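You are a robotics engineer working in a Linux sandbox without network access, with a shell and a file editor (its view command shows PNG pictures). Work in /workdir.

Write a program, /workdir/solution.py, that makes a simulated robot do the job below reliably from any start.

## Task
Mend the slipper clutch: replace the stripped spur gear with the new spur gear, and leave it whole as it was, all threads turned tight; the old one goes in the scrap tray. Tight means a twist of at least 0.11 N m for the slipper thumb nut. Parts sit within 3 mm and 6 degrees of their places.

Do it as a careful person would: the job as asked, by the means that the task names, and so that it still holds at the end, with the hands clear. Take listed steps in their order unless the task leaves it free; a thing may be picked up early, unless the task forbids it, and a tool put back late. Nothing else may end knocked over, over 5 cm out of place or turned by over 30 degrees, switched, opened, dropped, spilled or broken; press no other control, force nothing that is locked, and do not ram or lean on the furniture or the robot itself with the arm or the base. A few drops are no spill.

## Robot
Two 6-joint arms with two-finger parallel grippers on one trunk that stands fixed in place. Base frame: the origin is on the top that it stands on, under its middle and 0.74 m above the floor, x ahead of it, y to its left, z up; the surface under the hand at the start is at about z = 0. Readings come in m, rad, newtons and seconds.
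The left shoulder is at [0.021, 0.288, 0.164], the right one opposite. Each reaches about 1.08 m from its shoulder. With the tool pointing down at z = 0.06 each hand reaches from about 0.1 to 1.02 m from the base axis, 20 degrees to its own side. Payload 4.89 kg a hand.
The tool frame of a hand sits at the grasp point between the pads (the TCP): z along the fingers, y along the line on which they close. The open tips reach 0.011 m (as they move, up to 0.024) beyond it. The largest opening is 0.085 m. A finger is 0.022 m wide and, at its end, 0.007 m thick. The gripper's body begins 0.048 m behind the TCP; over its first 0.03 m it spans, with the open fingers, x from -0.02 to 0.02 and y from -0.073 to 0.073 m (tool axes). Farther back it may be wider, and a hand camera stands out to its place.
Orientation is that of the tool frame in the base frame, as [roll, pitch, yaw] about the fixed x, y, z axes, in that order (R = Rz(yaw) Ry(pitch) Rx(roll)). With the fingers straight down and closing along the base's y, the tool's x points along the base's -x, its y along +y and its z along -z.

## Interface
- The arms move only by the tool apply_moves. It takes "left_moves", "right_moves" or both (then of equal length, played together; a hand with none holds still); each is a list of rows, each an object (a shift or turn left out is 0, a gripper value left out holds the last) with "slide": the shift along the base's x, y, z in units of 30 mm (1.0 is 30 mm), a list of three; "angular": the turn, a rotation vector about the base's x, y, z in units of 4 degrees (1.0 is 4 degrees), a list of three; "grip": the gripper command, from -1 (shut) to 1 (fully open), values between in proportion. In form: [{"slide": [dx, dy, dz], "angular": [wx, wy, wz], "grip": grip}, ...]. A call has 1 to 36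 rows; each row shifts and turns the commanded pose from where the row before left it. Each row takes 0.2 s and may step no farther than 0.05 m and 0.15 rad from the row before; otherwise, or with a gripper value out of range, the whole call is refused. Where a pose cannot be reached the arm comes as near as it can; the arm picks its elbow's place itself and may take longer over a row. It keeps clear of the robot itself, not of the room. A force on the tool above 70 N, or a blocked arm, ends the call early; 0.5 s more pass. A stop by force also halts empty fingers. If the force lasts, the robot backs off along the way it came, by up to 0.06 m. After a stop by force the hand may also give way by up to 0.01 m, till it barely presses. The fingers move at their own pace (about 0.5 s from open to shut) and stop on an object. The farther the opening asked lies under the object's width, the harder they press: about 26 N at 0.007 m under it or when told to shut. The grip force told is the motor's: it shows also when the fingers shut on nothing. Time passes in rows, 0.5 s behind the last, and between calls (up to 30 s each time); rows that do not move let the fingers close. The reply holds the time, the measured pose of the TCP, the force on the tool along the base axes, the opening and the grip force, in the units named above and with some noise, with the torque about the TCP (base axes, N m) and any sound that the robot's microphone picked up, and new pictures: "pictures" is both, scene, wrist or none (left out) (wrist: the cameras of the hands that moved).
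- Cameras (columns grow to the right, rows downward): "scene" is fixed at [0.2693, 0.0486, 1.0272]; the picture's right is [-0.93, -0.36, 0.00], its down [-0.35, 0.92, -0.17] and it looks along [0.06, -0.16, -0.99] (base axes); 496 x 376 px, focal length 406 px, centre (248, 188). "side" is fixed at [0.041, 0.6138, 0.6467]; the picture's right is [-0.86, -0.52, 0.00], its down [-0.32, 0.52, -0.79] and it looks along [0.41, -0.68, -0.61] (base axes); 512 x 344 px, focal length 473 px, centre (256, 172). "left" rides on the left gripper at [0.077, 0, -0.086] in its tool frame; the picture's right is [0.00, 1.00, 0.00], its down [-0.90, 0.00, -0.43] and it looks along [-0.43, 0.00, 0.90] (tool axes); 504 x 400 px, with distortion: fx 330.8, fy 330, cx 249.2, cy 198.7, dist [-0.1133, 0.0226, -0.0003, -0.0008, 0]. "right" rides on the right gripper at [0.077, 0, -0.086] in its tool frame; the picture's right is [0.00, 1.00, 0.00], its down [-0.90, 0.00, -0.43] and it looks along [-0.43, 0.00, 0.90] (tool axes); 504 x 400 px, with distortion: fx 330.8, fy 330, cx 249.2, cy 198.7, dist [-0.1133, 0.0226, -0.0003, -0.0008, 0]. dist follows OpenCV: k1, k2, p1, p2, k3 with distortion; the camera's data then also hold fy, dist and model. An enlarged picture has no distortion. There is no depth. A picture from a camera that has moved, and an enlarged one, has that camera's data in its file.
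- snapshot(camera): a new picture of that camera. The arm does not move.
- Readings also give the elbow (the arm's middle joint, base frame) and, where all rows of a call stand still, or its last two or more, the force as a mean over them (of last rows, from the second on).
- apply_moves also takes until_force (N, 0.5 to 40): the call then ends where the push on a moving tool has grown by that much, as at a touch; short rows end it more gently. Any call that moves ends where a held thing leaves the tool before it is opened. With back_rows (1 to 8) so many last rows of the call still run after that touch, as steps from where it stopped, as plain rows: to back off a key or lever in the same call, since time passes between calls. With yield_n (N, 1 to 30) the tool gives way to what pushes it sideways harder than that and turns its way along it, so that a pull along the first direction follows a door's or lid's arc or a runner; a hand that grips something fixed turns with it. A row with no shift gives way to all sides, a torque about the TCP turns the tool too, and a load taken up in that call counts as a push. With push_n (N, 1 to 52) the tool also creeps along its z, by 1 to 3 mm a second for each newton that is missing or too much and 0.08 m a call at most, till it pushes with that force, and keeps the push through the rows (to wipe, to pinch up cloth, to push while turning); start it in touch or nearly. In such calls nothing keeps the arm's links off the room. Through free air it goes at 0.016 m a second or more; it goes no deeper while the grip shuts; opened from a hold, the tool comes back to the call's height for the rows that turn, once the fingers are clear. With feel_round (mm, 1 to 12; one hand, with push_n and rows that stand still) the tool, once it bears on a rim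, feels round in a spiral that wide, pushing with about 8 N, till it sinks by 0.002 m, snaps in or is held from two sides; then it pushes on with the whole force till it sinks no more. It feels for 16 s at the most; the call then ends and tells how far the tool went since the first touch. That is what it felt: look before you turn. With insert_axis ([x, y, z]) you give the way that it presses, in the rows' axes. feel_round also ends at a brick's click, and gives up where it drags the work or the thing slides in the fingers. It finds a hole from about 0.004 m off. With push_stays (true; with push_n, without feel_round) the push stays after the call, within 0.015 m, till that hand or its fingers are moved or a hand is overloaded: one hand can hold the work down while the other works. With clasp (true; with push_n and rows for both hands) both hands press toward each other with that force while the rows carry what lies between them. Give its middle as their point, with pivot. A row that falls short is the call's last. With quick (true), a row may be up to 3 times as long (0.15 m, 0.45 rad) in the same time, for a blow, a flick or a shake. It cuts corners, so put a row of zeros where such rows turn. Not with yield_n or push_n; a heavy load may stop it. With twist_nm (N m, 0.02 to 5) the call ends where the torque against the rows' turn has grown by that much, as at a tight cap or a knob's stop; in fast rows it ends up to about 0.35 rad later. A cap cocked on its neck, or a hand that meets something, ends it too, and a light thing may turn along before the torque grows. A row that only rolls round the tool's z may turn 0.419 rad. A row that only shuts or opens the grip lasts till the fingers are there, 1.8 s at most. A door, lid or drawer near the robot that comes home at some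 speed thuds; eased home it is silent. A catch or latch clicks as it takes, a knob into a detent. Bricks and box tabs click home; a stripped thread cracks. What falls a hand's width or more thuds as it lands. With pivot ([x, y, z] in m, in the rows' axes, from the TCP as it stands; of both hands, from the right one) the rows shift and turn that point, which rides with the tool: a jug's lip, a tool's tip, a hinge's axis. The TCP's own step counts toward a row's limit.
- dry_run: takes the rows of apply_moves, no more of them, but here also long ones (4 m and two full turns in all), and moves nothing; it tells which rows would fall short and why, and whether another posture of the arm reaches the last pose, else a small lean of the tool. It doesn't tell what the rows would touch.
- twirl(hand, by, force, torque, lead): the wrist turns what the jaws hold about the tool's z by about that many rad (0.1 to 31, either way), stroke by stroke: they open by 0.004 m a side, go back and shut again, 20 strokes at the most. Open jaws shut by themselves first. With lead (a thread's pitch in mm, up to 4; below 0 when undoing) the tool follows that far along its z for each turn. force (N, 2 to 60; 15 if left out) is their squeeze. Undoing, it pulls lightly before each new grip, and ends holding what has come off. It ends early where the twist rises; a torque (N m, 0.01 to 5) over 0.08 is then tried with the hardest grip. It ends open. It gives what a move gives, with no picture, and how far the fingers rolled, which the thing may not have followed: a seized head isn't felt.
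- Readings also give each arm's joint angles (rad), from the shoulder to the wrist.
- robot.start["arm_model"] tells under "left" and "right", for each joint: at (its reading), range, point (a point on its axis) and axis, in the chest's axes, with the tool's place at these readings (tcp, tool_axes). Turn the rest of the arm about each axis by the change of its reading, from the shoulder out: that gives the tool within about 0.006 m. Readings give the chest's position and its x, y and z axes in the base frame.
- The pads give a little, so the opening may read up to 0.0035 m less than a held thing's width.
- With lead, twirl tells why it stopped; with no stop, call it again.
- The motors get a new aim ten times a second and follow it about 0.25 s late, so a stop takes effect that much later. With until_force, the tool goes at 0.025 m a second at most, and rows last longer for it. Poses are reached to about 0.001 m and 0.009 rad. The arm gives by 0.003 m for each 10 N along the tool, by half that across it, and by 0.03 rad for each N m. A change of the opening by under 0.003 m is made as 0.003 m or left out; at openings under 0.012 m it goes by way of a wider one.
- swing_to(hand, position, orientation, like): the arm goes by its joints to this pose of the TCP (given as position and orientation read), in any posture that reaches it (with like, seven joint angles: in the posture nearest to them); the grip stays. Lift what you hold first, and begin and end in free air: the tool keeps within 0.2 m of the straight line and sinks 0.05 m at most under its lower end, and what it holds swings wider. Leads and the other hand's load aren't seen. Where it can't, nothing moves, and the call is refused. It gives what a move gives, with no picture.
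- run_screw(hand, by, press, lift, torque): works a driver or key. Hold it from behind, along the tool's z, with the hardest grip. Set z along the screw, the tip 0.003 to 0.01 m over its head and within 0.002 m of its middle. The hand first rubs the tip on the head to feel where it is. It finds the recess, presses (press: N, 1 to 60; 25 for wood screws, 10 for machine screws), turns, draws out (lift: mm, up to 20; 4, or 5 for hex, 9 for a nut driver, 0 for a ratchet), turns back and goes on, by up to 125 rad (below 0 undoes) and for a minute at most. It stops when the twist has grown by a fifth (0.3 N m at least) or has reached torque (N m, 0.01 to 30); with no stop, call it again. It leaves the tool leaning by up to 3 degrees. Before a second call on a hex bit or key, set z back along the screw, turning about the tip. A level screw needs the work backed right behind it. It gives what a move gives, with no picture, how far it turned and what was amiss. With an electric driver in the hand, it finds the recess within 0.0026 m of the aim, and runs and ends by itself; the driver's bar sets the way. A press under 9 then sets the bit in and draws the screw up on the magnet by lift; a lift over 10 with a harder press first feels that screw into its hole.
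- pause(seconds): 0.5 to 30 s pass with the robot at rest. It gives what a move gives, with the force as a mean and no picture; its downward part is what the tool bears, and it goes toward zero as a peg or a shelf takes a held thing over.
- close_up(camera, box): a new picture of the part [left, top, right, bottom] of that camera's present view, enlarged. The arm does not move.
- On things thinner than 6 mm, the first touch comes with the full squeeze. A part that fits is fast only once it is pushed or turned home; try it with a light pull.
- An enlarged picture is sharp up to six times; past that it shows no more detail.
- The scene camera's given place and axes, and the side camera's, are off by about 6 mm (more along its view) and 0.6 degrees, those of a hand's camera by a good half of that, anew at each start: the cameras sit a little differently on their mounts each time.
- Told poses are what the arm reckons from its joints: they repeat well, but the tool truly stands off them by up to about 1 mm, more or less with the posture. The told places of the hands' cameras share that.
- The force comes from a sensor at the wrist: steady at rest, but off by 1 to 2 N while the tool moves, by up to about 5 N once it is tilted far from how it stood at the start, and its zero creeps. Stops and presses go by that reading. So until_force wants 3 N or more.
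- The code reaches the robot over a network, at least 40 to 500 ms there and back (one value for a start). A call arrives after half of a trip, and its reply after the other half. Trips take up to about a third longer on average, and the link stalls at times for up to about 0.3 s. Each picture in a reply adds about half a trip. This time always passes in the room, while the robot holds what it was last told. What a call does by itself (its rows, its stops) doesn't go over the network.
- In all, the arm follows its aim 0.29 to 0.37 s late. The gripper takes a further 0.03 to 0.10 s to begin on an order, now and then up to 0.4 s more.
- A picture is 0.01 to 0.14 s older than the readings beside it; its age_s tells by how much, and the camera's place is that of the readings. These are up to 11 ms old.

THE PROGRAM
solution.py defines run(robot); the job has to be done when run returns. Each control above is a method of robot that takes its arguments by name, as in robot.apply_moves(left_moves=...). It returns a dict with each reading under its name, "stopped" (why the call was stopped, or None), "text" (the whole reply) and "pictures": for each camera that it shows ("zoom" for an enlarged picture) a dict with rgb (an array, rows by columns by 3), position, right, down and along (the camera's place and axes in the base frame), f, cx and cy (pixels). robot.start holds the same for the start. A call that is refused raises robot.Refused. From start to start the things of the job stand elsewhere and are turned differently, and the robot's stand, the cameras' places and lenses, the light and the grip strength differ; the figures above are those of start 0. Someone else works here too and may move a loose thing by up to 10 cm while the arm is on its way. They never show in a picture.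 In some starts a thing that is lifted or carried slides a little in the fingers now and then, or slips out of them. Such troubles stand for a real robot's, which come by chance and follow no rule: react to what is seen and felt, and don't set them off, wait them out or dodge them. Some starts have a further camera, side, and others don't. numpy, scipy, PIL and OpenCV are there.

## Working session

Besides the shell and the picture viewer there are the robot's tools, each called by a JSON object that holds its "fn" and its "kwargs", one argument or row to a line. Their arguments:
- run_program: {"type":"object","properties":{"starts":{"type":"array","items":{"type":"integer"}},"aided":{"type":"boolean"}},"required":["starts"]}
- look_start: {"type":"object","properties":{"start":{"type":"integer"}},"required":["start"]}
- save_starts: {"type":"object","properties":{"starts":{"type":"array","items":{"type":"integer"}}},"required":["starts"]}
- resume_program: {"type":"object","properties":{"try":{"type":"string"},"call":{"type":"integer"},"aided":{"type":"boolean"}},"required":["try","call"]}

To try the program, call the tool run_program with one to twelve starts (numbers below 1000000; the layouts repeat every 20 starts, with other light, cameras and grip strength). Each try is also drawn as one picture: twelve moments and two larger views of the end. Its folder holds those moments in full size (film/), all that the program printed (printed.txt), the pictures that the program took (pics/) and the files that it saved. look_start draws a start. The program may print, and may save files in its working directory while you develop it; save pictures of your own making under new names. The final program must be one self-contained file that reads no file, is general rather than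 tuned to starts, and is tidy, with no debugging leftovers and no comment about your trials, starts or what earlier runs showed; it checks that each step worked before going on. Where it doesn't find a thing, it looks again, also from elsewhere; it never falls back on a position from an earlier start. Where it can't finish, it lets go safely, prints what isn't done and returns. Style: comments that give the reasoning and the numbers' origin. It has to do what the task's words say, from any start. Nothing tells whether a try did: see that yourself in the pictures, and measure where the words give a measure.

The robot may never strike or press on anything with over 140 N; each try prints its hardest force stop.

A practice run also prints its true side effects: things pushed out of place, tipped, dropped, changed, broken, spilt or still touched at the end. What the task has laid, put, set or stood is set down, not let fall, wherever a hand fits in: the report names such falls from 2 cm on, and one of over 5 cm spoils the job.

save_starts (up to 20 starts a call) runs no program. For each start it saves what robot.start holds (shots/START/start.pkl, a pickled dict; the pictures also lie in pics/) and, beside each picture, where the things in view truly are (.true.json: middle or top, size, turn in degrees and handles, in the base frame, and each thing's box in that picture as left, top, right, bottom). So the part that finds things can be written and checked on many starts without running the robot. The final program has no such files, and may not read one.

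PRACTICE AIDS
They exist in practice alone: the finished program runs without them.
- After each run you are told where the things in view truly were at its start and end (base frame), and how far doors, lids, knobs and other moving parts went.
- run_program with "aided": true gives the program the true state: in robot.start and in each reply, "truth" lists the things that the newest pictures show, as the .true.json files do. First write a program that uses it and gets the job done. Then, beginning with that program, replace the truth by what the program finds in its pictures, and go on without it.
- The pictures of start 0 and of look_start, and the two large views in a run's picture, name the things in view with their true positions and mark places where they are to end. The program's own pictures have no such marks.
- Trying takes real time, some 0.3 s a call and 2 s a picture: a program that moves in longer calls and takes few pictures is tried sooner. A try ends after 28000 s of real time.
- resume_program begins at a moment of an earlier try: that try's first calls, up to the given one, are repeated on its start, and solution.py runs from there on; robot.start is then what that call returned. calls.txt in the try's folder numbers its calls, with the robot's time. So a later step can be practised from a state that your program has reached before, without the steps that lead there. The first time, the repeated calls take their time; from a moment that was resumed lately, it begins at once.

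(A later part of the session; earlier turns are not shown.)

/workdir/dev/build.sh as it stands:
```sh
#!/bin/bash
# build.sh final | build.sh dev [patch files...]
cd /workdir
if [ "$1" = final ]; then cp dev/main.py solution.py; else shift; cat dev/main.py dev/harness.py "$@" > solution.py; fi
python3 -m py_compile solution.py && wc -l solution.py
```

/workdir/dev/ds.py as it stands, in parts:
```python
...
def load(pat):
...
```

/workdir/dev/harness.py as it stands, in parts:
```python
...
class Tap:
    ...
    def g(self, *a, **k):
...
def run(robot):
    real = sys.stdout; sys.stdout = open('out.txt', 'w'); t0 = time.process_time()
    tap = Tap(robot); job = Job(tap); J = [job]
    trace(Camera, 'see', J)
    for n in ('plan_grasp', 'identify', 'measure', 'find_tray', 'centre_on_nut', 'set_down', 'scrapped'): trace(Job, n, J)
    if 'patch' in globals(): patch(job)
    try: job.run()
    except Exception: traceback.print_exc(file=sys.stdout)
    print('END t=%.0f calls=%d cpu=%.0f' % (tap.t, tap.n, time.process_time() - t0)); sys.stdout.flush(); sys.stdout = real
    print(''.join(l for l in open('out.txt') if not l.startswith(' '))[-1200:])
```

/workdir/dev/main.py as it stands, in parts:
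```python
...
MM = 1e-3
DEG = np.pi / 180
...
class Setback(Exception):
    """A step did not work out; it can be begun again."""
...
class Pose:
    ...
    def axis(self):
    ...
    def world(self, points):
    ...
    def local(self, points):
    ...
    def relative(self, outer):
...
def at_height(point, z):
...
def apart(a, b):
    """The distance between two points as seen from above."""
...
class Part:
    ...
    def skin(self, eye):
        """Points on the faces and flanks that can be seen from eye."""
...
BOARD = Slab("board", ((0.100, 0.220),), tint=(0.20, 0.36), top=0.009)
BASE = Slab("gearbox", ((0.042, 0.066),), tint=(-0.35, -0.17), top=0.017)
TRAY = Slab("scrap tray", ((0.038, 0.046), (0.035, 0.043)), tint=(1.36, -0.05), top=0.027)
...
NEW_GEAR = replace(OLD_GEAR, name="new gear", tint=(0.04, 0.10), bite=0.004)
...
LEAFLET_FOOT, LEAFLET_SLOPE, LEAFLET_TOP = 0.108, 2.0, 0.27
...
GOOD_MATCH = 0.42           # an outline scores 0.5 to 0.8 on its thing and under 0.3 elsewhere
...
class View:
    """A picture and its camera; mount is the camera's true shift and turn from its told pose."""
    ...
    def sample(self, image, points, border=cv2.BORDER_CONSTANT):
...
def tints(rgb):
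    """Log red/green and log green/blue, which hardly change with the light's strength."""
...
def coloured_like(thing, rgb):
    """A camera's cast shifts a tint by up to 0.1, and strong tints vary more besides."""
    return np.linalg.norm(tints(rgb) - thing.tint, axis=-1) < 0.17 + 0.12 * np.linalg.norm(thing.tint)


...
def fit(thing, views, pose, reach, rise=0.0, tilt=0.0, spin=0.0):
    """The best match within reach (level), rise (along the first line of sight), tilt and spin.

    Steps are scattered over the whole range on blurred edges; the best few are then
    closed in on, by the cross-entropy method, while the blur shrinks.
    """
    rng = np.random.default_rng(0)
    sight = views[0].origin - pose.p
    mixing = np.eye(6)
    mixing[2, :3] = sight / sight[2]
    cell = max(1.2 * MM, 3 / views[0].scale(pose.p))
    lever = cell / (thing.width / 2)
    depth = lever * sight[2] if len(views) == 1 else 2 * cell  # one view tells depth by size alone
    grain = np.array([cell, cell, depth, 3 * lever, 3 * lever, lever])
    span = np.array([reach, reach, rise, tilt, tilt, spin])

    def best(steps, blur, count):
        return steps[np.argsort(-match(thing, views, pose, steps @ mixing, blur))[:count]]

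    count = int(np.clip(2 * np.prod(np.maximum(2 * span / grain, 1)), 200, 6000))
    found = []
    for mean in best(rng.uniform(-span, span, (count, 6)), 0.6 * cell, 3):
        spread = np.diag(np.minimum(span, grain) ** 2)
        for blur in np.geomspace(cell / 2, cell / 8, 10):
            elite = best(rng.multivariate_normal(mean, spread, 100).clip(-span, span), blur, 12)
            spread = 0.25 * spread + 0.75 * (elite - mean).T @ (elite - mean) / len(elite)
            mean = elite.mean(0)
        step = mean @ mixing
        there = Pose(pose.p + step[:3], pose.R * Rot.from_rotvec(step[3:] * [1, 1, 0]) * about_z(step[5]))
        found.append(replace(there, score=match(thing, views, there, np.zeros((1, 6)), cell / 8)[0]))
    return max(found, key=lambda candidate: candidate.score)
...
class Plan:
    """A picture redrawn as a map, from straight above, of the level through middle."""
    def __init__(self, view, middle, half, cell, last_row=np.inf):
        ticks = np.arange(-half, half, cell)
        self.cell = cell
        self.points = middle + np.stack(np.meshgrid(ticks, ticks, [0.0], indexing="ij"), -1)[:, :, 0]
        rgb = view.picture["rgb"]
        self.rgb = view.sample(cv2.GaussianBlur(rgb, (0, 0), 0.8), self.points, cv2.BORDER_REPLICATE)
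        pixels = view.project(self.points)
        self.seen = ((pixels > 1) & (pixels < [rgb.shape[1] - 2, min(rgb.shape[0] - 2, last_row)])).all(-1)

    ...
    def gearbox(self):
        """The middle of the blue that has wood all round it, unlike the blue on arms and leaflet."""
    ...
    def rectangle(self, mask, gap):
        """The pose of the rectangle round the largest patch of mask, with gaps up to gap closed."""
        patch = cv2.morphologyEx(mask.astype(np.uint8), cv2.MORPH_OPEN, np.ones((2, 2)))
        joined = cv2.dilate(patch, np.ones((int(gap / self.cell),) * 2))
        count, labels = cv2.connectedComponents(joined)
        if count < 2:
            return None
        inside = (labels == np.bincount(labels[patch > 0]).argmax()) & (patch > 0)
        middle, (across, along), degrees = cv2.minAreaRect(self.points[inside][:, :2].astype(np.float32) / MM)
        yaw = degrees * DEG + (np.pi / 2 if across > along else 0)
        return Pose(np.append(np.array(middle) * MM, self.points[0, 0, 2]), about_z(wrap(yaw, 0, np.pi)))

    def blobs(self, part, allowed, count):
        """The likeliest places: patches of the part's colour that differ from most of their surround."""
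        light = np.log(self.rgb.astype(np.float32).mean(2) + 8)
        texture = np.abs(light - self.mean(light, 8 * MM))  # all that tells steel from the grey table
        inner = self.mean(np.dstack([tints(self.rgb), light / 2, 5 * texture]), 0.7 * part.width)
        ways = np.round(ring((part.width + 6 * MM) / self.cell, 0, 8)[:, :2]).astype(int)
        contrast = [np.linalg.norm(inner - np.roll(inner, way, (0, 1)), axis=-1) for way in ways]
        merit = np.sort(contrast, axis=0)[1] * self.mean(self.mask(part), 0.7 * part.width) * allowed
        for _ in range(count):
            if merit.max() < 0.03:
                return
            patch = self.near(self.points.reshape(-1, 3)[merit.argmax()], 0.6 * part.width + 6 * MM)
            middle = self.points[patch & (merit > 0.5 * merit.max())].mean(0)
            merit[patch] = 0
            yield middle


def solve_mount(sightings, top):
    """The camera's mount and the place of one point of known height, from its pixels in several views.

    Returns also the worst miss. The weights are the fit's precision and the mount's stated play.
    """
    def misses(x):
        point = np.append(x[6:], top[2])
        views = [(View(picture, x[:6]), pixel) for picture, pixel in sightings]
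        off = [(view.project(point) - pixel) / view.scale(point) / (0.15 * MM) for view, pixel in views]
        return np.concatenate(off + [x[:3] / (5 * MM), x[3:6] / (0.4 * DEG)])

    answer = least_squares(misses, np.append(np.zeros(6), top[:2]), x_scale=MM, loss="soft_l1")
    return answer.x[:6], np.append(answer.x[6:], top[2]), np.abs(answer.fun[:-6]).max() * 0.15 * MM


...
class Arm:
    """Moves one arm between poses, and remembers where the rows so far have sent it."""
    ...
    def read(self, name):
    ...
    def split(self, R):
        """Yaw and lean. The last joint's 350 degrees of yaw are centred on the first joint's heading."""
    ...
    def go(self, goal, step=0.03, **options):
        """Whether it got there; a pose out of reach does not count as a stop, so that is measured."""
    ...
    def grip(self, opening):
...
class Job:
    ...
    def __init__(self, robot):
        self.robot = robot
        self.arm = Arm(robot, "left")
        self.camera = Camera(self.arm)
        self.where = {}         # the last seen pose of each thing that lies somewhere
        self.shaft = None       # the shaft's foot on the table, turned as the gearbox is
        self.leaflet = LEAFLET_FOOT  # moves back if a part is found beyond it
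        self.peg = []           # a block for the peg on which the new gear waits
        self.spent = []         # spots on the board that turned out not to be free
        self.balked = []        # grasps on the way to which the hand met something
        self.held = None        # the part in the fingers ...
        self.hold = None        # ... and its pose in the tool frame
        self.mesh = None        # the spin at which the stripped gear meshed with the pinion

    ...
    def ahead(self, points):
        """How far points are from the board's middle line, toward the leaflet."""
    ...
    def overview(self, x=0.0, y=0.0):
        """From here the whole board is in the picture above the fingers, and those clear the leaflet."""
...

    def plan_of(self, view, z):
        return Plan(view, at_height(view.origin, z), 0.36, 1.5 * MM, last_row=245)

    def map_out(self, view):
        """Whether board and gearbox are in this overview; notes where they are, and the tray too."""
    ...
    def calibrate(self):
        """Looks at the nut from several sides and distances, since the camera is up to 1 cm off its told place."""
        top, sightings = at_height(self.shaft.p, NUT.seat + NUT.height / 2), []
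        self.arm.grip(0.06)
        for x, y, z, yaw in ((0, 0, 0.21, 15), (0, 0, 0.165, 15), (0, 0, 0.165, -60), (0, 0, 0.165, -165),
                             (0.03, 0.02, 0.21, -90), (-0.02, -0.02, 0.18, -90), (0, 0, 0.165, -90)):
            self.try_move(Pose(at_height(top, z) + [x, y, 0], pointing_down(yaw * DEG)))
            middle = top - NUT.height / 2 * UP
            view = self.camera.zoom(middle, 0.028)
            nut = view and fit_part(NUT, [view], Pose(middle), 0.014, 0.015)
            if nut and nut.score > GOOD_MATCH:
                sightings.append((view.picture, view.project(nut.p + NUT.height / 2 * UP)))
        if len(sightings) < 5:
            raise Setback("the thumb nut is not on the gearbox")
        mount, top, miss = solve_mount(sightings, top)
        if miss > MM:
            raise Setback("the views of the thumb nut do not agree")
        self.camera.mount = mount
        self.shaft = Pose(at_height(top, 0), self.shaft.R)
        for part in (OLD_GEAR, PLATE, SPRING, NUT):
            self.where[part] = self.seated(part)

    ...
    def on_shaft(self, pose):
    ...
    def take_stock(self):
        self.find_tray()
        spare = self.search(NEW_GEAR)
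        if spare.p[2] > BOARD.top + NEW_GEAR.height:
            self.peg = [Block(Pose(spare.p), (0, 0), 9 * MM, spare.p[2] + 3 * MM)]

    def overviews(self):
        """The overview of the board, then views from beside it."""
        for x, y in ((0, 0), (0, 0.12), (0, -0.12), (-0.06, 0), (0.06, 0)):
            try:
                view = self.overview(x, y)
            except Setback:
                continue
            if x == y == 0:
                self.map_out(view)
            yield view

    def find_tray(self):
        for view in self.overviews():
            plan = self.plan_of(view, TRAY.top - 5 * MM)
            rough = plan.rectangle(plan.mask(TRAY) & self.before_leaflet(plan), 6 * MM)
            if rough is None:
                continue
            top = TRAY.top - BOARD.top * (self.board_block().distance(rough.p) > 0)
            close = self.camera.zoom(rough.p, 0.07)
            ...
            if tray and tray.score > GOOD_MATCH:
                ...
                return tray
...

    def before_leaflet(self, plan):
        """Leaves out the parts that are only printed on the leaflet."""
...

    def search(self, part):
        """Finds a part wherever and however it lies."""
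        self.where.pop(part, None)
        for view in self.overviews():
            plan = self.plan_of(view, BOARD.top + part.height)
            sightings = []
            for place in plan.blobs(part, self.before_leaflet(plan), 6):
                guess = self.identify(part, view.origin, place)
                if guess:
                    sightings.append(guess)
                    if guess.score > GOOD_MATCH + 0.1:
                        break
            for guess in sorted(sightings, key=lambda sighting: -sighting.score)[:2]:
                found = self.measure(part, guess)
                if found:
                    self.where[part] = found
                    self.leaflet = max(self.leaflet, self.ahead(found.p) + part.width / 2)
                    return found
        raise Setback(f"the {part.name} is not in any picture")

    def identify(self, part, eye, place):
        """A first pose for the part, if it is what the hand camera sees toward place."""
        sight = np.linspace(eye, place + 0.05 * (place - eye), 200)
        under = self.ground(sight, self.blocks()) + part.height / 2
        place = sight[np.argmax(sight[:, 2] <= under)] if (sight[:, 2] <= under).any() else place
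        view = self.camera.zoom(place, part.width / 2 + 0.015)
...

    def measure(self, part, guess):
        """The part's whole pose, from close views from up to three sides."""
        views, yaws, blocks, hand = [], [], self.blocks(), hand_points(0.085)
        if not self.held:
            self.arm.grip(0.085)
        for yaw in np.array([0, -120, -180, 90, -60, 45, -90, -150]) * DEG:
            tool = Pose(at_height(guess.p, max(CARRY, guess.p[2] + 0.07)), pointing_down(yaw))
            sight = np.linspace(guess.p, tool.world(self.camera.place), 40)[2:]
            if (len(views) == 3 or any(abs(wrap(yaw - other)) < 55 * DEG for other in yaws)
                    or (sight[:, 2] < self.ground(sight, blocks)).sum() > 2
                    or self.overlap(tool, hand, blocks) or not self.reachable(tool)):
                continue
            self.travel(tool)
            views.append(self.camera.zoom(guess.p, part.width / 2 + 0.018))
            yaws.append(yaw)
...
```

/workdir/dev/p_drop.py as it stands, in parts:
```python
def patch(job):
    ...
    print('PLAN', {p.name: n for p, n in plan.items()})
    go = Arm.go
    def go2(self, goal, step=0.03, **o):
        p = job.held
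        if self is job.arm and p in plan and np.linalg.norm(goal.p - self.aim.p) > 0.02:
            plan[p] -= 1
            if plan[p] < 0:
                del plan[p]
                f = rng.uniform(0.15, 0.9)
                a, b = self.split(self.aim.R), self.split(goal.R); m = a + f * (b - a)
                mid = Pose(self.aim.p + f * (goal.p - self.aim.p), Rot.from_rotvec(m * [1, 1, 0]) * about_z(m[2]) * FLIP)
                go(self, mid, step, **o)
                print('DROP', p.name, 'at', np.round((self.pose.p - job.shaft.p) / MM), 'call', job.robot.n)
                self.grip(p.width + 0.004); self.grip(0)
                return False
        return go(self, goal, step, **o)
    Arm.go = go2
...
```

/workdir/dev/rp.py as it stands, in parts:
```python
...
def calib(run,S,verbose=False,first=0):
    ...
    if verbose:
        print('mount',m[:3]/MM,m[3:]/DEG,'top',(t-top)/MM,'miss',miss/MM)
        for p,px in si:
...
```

View /workdir/dev/v.png

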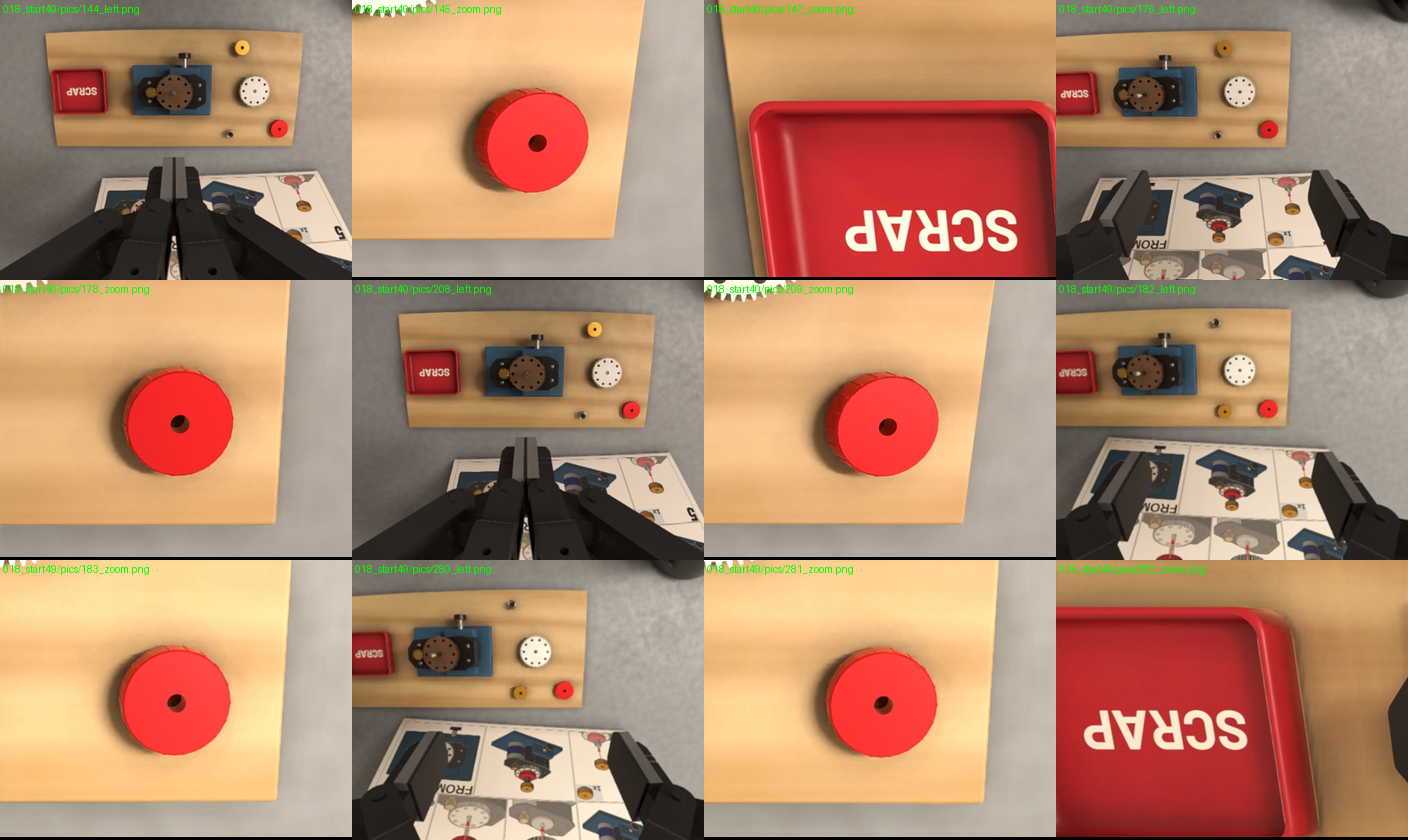

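```bash
cd /workdir && python3 - <<'EOF'
s=open('dev/main.py').read()
def rep(a,b,n=1):
    global s
    assert s.count(a)==n,(a,s.count(a))
    s=s.replace(a,b)
rep('''    """A camera's cast shifts a tint by up to 0.1, and strong tints vary more besides."""
    return np.linalg.norm(tints(rgb) - thing.tint, axis=-1) < 0.17 + 0.12 * np.linalg.norm(thing.tint)
''','''    """A camera's cast shifts a tint by up to 0.1; strong tints also fade where a channel clips."""
    return np.linalg.norm(tints(rgb) - thing.tint, axis=-1) < 0.19 + 0.18 * np.dot(thing.tint, thing.tint)
''')
rep('''    found = []
    for mean in best(rng.uniform(-span, span, (count, 6)), 0.6 * cell, 3):
        spread''','''    seeds, found = best(rng.uniform(-span, span, (count, 6)), 0.6 * cell, 100), []
    while len(seeds) and len(found) < 4:
        mean = seeds[0]
        seeds = seeds[np.linalg.norm((seeds - mean) / grain, axis=1) > 1.5]
        spread''')
rep('''Steps are scattered over the whole range on blurred edges; the best few are then
    closed in on,''','''Steps are scattered over the whole range on blurred edges; the best few that differ are
    then closed in on,''')
rep('''        if len(sightings) < 5:
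            raise Setback("the thumb nut is not on the gearbox")
        mount, top, miss = solve_mount(sightings, top)
        if miss > MM:
            raise Setback("the views of the thumb nut do not agree")
''','''        while len(sightings) >= 5:
            mount, top, misses = solve_mount(sightings, top)
            if misses.max() < MM:
                break
            del sightings[misses.argmax()]
        else:
            raise Setback("too few views agree on where the thumb nut is")
''')
rep('''    Returns also the worst miss. The weights''','''    Returns also each view's miss. The weights''')
rep('''    return answer.x[:6], np.append(answer.x[6:], top[2]), np.abs(answer.fun[:-6]).max() * 0.15 * MM
''','''    left = np.linalg.norm(answer.fun[:-6].reshape(-1, 2), axis=1) * 0.15 * MM
    return answer.x[:6], np.append(answer.x[6:], top[2]), left
''')
rep('''    def blobs(self, part, allowed, count):''','''    def changed_since(self, earlier):
        """Where the colour is 15 % outside what the earlier plan has within 3 mm."""
        now, then = (np.log(plan.rgb.astype(np.float32) + 8) for plan in (self, earlier))
        near = np.ones((2 * round(3 * MM / self.cell) + 1,) * 2)
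        beyond = np.maximum(cv2.erode(then, near) - now, now - cv2.dilate(then, near))
        return (beyond.max(-1) > 0.15) & self.seen & earlier.seen

    def blobs(self, part, weight, count):''')
rep("0.7 * part.width) * allowed","0.7 * part.width) * weight")
rep('''        self.find_tray()
        spare = self.search(NEW_GEAR)
''','''        """Also takes a picture from each outlook, against which a part that goes astray will stand out."""
        self.first_views = dict(self.overviews())
        self.find_tray()
        spare = self.search(NEW_GEAR)
''')
rep('''        for x, y in ((0, 0), (0, 0.12), (0, -0.12), (-0.06, 0), (0.06, 0)):
            try:
                view = self.overview(x, y)
            except Setback:
                continue
            if x == y == 0:
                self.map_out(view)
            yield view
''','''        if not self.held:
            self.arm.grip(0.085)
        for outlook in ((0, 0), (0.06, 0), (0, 0.12), (-0.06, 0), (0, -0.12)):
            try:
                view = self.overview(*outlook)
            except Setback:
                continue
            if not any(outlook):
                self.map_out(view)
            yield outlook, view
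''')
rep('''        for view in self.overviews():
            plan = self.plan_of(view, TRAY.top''','''        for _, view in self.overviews():
            plan = self.plan_of(view, TRAY.top''')
a=s.index('    def search(self, part):'); b=s.index('    def identify(self')
s=s[:a]+'''    def search(self, part):
        """Finds a part wherever and however it lies, trying first where something has changed."""
        self.where.pop(part, None)
        for outlook, view in self.overviews():
            plan, first = (self.plan_of(v, BOARD.top + part.height, view.origin)
                           for v in (view, self.first_views.get(outlook, view)))
            changed = plan.changed_since(first)
            for other, pose in self.where.items():
                if isinstance(other, Part) and not self.on_shaft(pose):
                    changed &= ~plan.near(at_height(pose.p, plan.level), other.width / 2 + 6 * MM)
            weight = self.before_leaflet(plan) + 10 * plan.mean(changed, 0.7 * part.width)
            guesses = []
            for place in plan.blobs(part, weight, 5):
                guesses += filter(None, [self.identify(part, view.origin, place)])
                if guesses and guesses[0].score > GOOD_MATCH + 0.3:
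                    break
            for guess in sorted(guesses, key=lambda guess: guess.score < GOOD_MATCH)[:3]:
                found = self.measure(part, guess)
                if found:
                    self.where[part] = found
                    self.leaflet = max(self.leaflet, self.ahead(found.p) + part.width / 2)
                    return found
        raise Setback(f"the {part.name} is not in any picture")

'''+s[b:]
rep('''    def plan_of(self, view, z):
        return Plan(view, at_height(view.origin, z), 0.36, 1.5 * MM, last_row=245)
''','''    def plan_of(self, view, z, middle=None):
        """The open fingers come into the picture below row 245."""
        return Plan(view, at_height(view.origin if middle is None else middle, z), 0.36, 1.5 * MM, last_row=245)
''')
rep("        self.cell = cell\n","        self.cell, self.level = cell, middle[2]\n")
rep("self.points[0, 0, 2])","self.level)")
rep('''        self.leaflet = LEAFLET_FOOT  #''','''        self.first_views = {}   # how the table looked from each outlook before anything was moved
        self.leaflet = LEAFLET_FOOT  #''')
open('dev/main.py','w').write(s)
h=open('dev/harness.py').read()
h=h.replace("    if 'patch' in globals()","""    go = Arm.go
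    def go1(self, goal, step=0.03, **o):
        r = go(self, goal, step, **o)
        if not r and not self.stopped:
            off = goal.relative(self.pose); print('   SHORT #%d' % tap.n, goal.p / MM, self.split(goal.R) / DEG, 'off', off.p / MM, off.R.as_rotvec() / DEG, self.read('joint angles'))
        return r
    Arm.go = go1
    cf = colour_fits
    def cf1(part, view, pose):
        if pose.score > 0.55 and pose.axis[2] > 0.95:
            rgb = view.sample(view.picture['rgb'], pose.world(part.skin(pose.local(view.origin))))[0]
            print('    colour %s %.2f %s %s' % (part.name.replace(' ', '_'), coloured_like(part, rgb).mean(), np.median(rgb, 0).tolist(), np.round(np.median(tints(rgb), 0).astype(float), 2).tolist()))
        return cf(part, view, pose)
    globals()['colour_fits'] = cf1
    if 'patch' in globals()""")
open('dev/harness.py','w').write(h)
r=open('dev/rp.py').read().replace("'miss',miss/MM","'miss',miss/MM")
EOF
dev/build.sh dev
```

```text
1359 solution.py
```

{"fn": "save_starts", "kwargs": {
  "starts": [100,101,102,103,104,105,106,107,108,109,110,111,112,113,114,115,116,117,118,119]
}}

```text
shots/100: start.pkl, pics/000_scene.true.json, pics/000_right.true.json, pics/000_left.true.json, pics/000_side.true.json
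shots/101: start.pkl, pics/000_scene.true.json, pics/000_right.true.json, pics/000_left.true.json, pics/000_side.true.json
shots/102: start.pkl, pics/000_scene.true.json, pics/000_right.true.json, pics/000_left.true.json, pics/000_side.true.json
shots/103: start.pkl, pics/000_scene.true.json, pics/000_right.true.json, pics/000_left.true.json, pics/000_side.true.json
shots/104: start.pkl, pics/000_scene.true.json, pics/000_right.true.json, pics/000_left.true.json, pics/000_side.true.json
shots/105: start.pkl, pics/000_scene.true.json, pics/000_right.true.json, pics/000_left.true.json, pics/000_side.true.json
shots/106: start.pkl, pics/000_scene.true.json, pics/000_right.true.json, pics/000_left.true.json, pics/000_side.true.json
shots/107: start.pkl, pics/000_scene.true.json, pics/000_right.true.json, pics/000_left.true.json, pics/000_side.true.json
shots/108: start.pkl, pics/000_scene.true.json, pics/000_right.true.json, pics/000_left.true.json, pics/000_side.true.json
shots/109: start.pkl, pics/000_scene.true.json, pics/000_right.true.json, pics/000_left.true.json, pics/000_side.true.json
shots/110: start.pkl, pics/000_scene.true.json, pics/000_right.true.json, pics/000_left.true.json, pics/000_side.true.json
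shots/111: start.pkl, pics/000_scene.true.json, pics/000_right.true.json, pics/000_left.true.json, pics/000_side.true.json
shots/112: start.pkl, pics/000_scene.true.json, pics/000_right.true.json, pics/000_left.true.json, pics/000_side.true.json
shots/113: start.pkl, pics/000_scene.true.json, pics/000_right.true.json, pics/000_left.true.json, pics/000_side.true.json
shots/114: start.pkl, pics/000_scene.true.json, pics/000_right.true.json, pics/000_left.true.json, pics/000_side.true.json
shots/115: start.pkl, pics/000_scene.true.json, pics/000_right.true.json, pics/000_left.true.json, pics/000_side.true.json
shots/116: start.pkl, pics/000_scene.true.json, pics/000_right.true.json, pics/000_left.true.json, pics/000_side.true.json
shots/117: start.pkl, pics/000_scene.true.json, pics/000_right.true.json, pics/000_left.true.json, pics/000_side.true.json
shots/118: start.pkl, pics/000_scene.true.json, pics/000_right.true.json, pics/000_left.true.json, pics/000_side.true.json
shots/119: start.pkl, pics/000_scene.true.json, pics/000_right.true.json, pics/000_left.true.json, pics/000_side.true.json
```

{"fn": "save_starts", "kwargs": {
  "starts": [120,121,122,123,124,125,126,127,128,129,130,131,132,133,134,135,136,137,138,139]
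}}

```text
shots/120: start.pkl, pics/000_scene.true.json, pics/000_right.true.json, pics/000_left.true.json, pics/000_side.true.json
shots/121: start.pkl, pics/000_scene.true.json, pics/000_right.true.json, pics/000_left.true.json, pics/000_side.true.json
shots/122: start.pkl, pics/000_scene.true.json, pics/000_right.true.json, pics/000_left.true.json, pics/000_side.true.json
shots/123: start.pkl, pics/000_scene.true.json, pics/000_right.true.json, pics/000_left.true.json, pics/000_side.true.json
shots/124: start.pkl, pics/000_scene.true.json, pics/000_right.true.json, pics/000_left.true.json, pics/000_side.true.json
shots/125: start.pkl, pics/000_scene.true.json, pics/000_right.true.json, pics/000_left.true.json, pics/000_side.true.json
shots/126: start.pkl, pics/000_scene.true.json, pics/000_right.true.json, pics/000_left.true.json, pics/000_side.true.json
shots/127: start.pkl, pics/000_scene.true.json, pics/000_right.true.json, pics/000_left.true.json, pics/000_side.true.json
shots/128: start.pkl, pics/000_scene.true.json, pics/000_right.true.json, pics/000_left.true.json, pics/000_side.true.json
shots/129: start.pkl, pics/000_scene.true.json, pics/000_right.true.json, pics/000_left.true.json, pics/000_side.true.json
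shots/130: start.pkl, pics/000_scene.true.json, pics/000_right.true.json, pics/000_left.true.json, pics/000_side.true.json
shots/131: start.pkl, pics/000_scene.true.json, pics/000_right.true.json, pics/000_left.true.json, pics/000_side.true.json
shots/132: start.pkl, pics/000_scene.true.json, pics/000_right.true.json, pics/000_left.true.json, pics/000_side.true.json
shots/133: start.pkl, pics/000_scene.true.json, pics/000_right.true.json, pics/000_left.true.json, pics/000_side.true.json
shots/134: start.pkl, pics/000_scene.true.json, pics/000_right.true.json, pics/000_left.true.json, pics/000_side.true.json
shots/135: start.pkl, pics/000_scene.true.json, pics/000_right.true.json, pics/000_left.true.json, pics/000_side.true.json
shots/136: start.pkl, pics/000_scene.true.json, pics/000_right.true.json, pics/000_left.true.json, pics/000_side.true.json
shots/137: start.pkl, pics/000_scene.true.json, pics/000_right.true.json, pics/000_left.true.json, pics/000_side.true.json
shots/138: start.pkl, pics/000_scene.true.json, pics/000_right.true.json, pics/000_left.true.json, pics/000_side.true.json
shots/139: start.pkl, pics/000_scene.true.json, pics/000_right.true.json, pics/000_left.true.json, pics/000_side.true.json
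```

{"fn": "save_starts", "kwargs": {
  "starts": [140,141,142,143,144,145,146,147,148,149,150,151,152,153,154,155,156,157,158,159]
}}

```text
shots/140: start.pkl, pics/000_scene.true.json, pics/000_right.true.json, pics/000_left.true.json, pics/000_side.true.json
shots/141: start.pkl, pics/000_scene.true.json, pics/000_right.true.json, pics/000_left.true.json, pics/000_side.true.json
shots/142: start.pkl, pics/000_scene.true.json, pics/000_right.true.json, pics/000_left.true.json, pics/000_side.true.json
shots/143: start.pkl, pics/000_scene.true.json, pics/000_right.true.json, pics/000_left.true.json, pics/000_side.true.json
shots/144: start.pkl, pics/000_scene.true.json, pics/000_right.true.json, pics/000_left.true.json, pics/000_side.true.json
shots/145: start.pkl, pics/000_scene.true.json, pics/000_right.true.json, pics/000_left.true.json, pics/000_side.true.json
shots/146: start.pkl, pics/000_scene.true.json, pics/000_right.true.json, pics/000_left.true.json, pics/000_side.true.json
shots/147: start.pkl, pics/000_scene.true.json, pics/000_right.true.json, pics/000_left.true.json, pics/000_side.true.json
shots/148: start.pkl, pics/000_scene.true.json, pics/000_right.true.json, pics/000_left.true.json, pics/000_side.true.json
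shots/149: start.pkl, pics/000_scene.true.json, pics/000_right.true.json, pics/000_left.true.json, pics/000_side.true.json
shots/150: start.pkl, pics/000_scene.true.json, pics/000_right.true.json, pics/000_left.true.json, pics/000_side.true.json
shots/151: start.pkl, pics/000_scene.true.json, pics/000_right.true.json, pics/000_left.true.json, pics/000_side.true.json
shots/152: start.pkl, pics/000_scene.true.json, pics/000_right.true.json, pics/000_left.true.json, pics/000_side.true.json
shots/153: start.pkl, pics/000_scene.true.json, pics/000_right.true.json, pics/000_left.true.json, pics/000_side.true.json
shots/154: start.pkl, pics/000_scene.true.json, pics/000_right.true.json, pics/000_left.true.json, pics/000_side.true.json
shots/155: start.pkl, pics/000_scene.true.json, pics/000_right.true.json, pics/000_left.true.json, pics/000_side.true.json
shots/156: start.pkl, pics/000_scene.true.json, pics/000_right.true.json, pics/000_left.true.json, pics/000_side.true.json
shots/157: start.pkl, pics/000_scene.true.json, pics/000_right.true.json, pics/000_left.true.json, pics/000_side.true.json
shots/158: start.pkl, pics/000_scene.true.json, pics/000_right.true.json, pics/000_left.true.json, pics/000_side.true.json
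shots/159: start.pkl, pics/000_scene.true.json, pics/000_right.true.json, pics/000_left.true.json, pics/000_side.true.json
```

{"fn": "save_starts", "kwargs": {
  "starts": [160,161,162,163,164,165,166,167,168,169,170,171,172,173,174,175,176,177,178,179]
}}

```text
shots/160: start.pkl, pics/000_scene.true.json, pics/000_right.true.json, pics/000_left.true.json, pics/000_side.true.json
shots/161: start.pkl, pics/000_scene.true.json, pics/000_right.true.json, pics/000_left.true.json, pics/000_side.true.json
shots/162: start.pkl, pics/000_scene.true.json, pics/000_right.true.json, pics/000_left.true.json, pics/000_side.true.json
shots/163: start.pkl, pics/000_scene.true.json, pics/000_right.true.json, pics/000_left.true.json, pics/000_side.true.json
shots/164: start.pkl, pics/000_scene.true.json, pics/000_right.true.json, pics/000_left.true.json, pics/000_side.true.json
shots/165: start.pkl, pics/000_scene.true.json, pics/000_right.true.json, pics/000_left.true.json, pics/000_side.true.json
shots/166: start.pkl, pics/000_scene.true.json, pics/000_right.true.json, pics/000_left.true.json, pics/000_side.true.json
shots/167: start.pkl, pics/000_scene.true.json, pics/000_right.true.json, pics/000_left.true.json, pics/000_side.true.json
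shots/168: start.pkl, pics/000_scene.true.json, pics/000_right.true.json, pics/000_left.true.json, pics/000_side.true.json
shots/169: start.pkl, pics/000_scene.true.json, pics/000_right.true.json, pics/000_left.true.json, pics/000_side.true.json
shots/170: start.pkl, pics/000_scene.true.json, pics/000_right.true.json, pics/000_left.true.json, pics/000_side.true.json
shots/171: start.pkl, pics/000_scene.true.json, pics/000_right.true.json, pics/000_left.true.json, pics/000_side.true.json
shots/172: start.pkl, pics/000_scene.true.json, pics/000_right.true.json, pics/000_left.true.json, pics/000_side.true.json
shots/173: start.pkl, pics/000_scene.true.json, pics/000_right.true.json, pics/000_left.true.json, pics/000_side.true.json
shots/174: start.pkl, pics/000_scene.true.json, pics/000_right.true.json, pics/000_left.true.json, pics/000_side.true.json
shots/175: start.pkl, pics/000_scene.true.json, pics/000_right.true.json, pics/000_left.true.json, pics/000_side.true.json
shots/176: start.pkl, pics/000_scene.true.json, pics/000_right.true.json, pics/000_left.true.json, pics/000_side.true.json
shots/177: start.pkl, pics/000_scene.true.json, pics/000_right.true.json, pics/000_left.true.json, pics/000_side.true.json
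shots/178: start.pkl, pics/000_scene.true.json, pics/000_right.true.json, pics/000_left.true.json, pics/000_side.true.json
shots/179: start.pkl, pics/000_scene.true.json, pics/000_right.true.json, pics/000_left.true.json, pics/000_side.true.json
```

```bash
cd /workdir && python3 - <<'EOF'
import sys,pickle; sys.path.insert(0,'dev')
from rp import *
rows=[]
for s in range(100,180):
    st=pickle.load(open('shots/%d/start.pkl'%s,'rb')); P=st['pictures']
    T={t['name']:t for f in glob.glob('shots/%d/pics/*.true.json'%s) for t in (lambda j: j if isinstance(j,list) else j.get('things',[]))(json.load(open(f)))}
    S=None
    for n in ('slipper thumb nut','slipper plate','stripped spur gear'):
        if n in T: S=np.array(T[n]['centre'])
    res=[]
    for cam in ('scene','side'):
        if cam in P:
            pl=Plan(View(P[cam]),np.array([0.35,0,BASE.top]),0.55,4*MM); b=pl.gearbox()
            res.append(None if b is None else round(apart(b.p,S)/MM) if S is not None else -1)
    im=P['left']['rgb'].astype(np.float32); g=im.mean(2)
    t=np.median(tints(P['left']['rgb'])[:200].reshape(-1,2),0)
    noise=np.median(np.abs(g-cv2.GaussianBlur(g,(0,0),1.0))[:200])
    rows.append((s,np.median(g[:200]),np.percentile(g[:200],95),t[0],t[1],noise,res))
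R=np.array([r[:6] for r in rows])
print([ (r[0],r[6]) for r in rows if r[6][0] is None or r[6][0]>30])
print('sides',sum(len(r[6])>1 for r in rows))
# relative to the mean of the same layout
for c,name in ((1,'bright'),(3,'r/g'),(4,'g/b'),(5,'noise')):
    v=R[:,c].copy()
    if c==1: v=np.log(v)
    if c!=5: v=v-np.array([v[(R[:,0]%20)==(s%20)].mean() for s in R[:,0]])*(c==1)
    o=np.argsort(v); print(name,'low',[(int(R[i,0]),round(float(R[i,c]),2)) for i in o[:4]],'high',[(int(R[i,0]),round(float(R[i,c]),2)) for i in o[-4:]])
EOF
```

```text
[(102, [38, 36]), (125, [None, 14]), (131, [32, 24]), (151, [31, 43]), (169, [35, 33])]
sides 80
bright low [(143, 109.67), (114, 89.33), (135, 115.67), (102, 129.33)] high [(133, 149.0), (134, 135.33), (118, 181.0), (162, 208.67)]
r/g low [(178, -0.07), (155, -0.05), (176, -0.04), (105, -0.03)] high [(150, 0.09), (170, 0.09), (124, 0.1), (107, 0.11)]
g/b low [(173, -0.01), (178, -0.01), (175, -0.01), (146, 0.0)] high [(124, 0.13), (144, 0.13), (141, 0.14), (170, 0.15)]
noise low [(165, 0.39), (125, 0.39), (111, 0.41), (114, 0.41)] high [(116, 1.36), (128, 1.48), (123, 1.58), (108, 1.63)]
```

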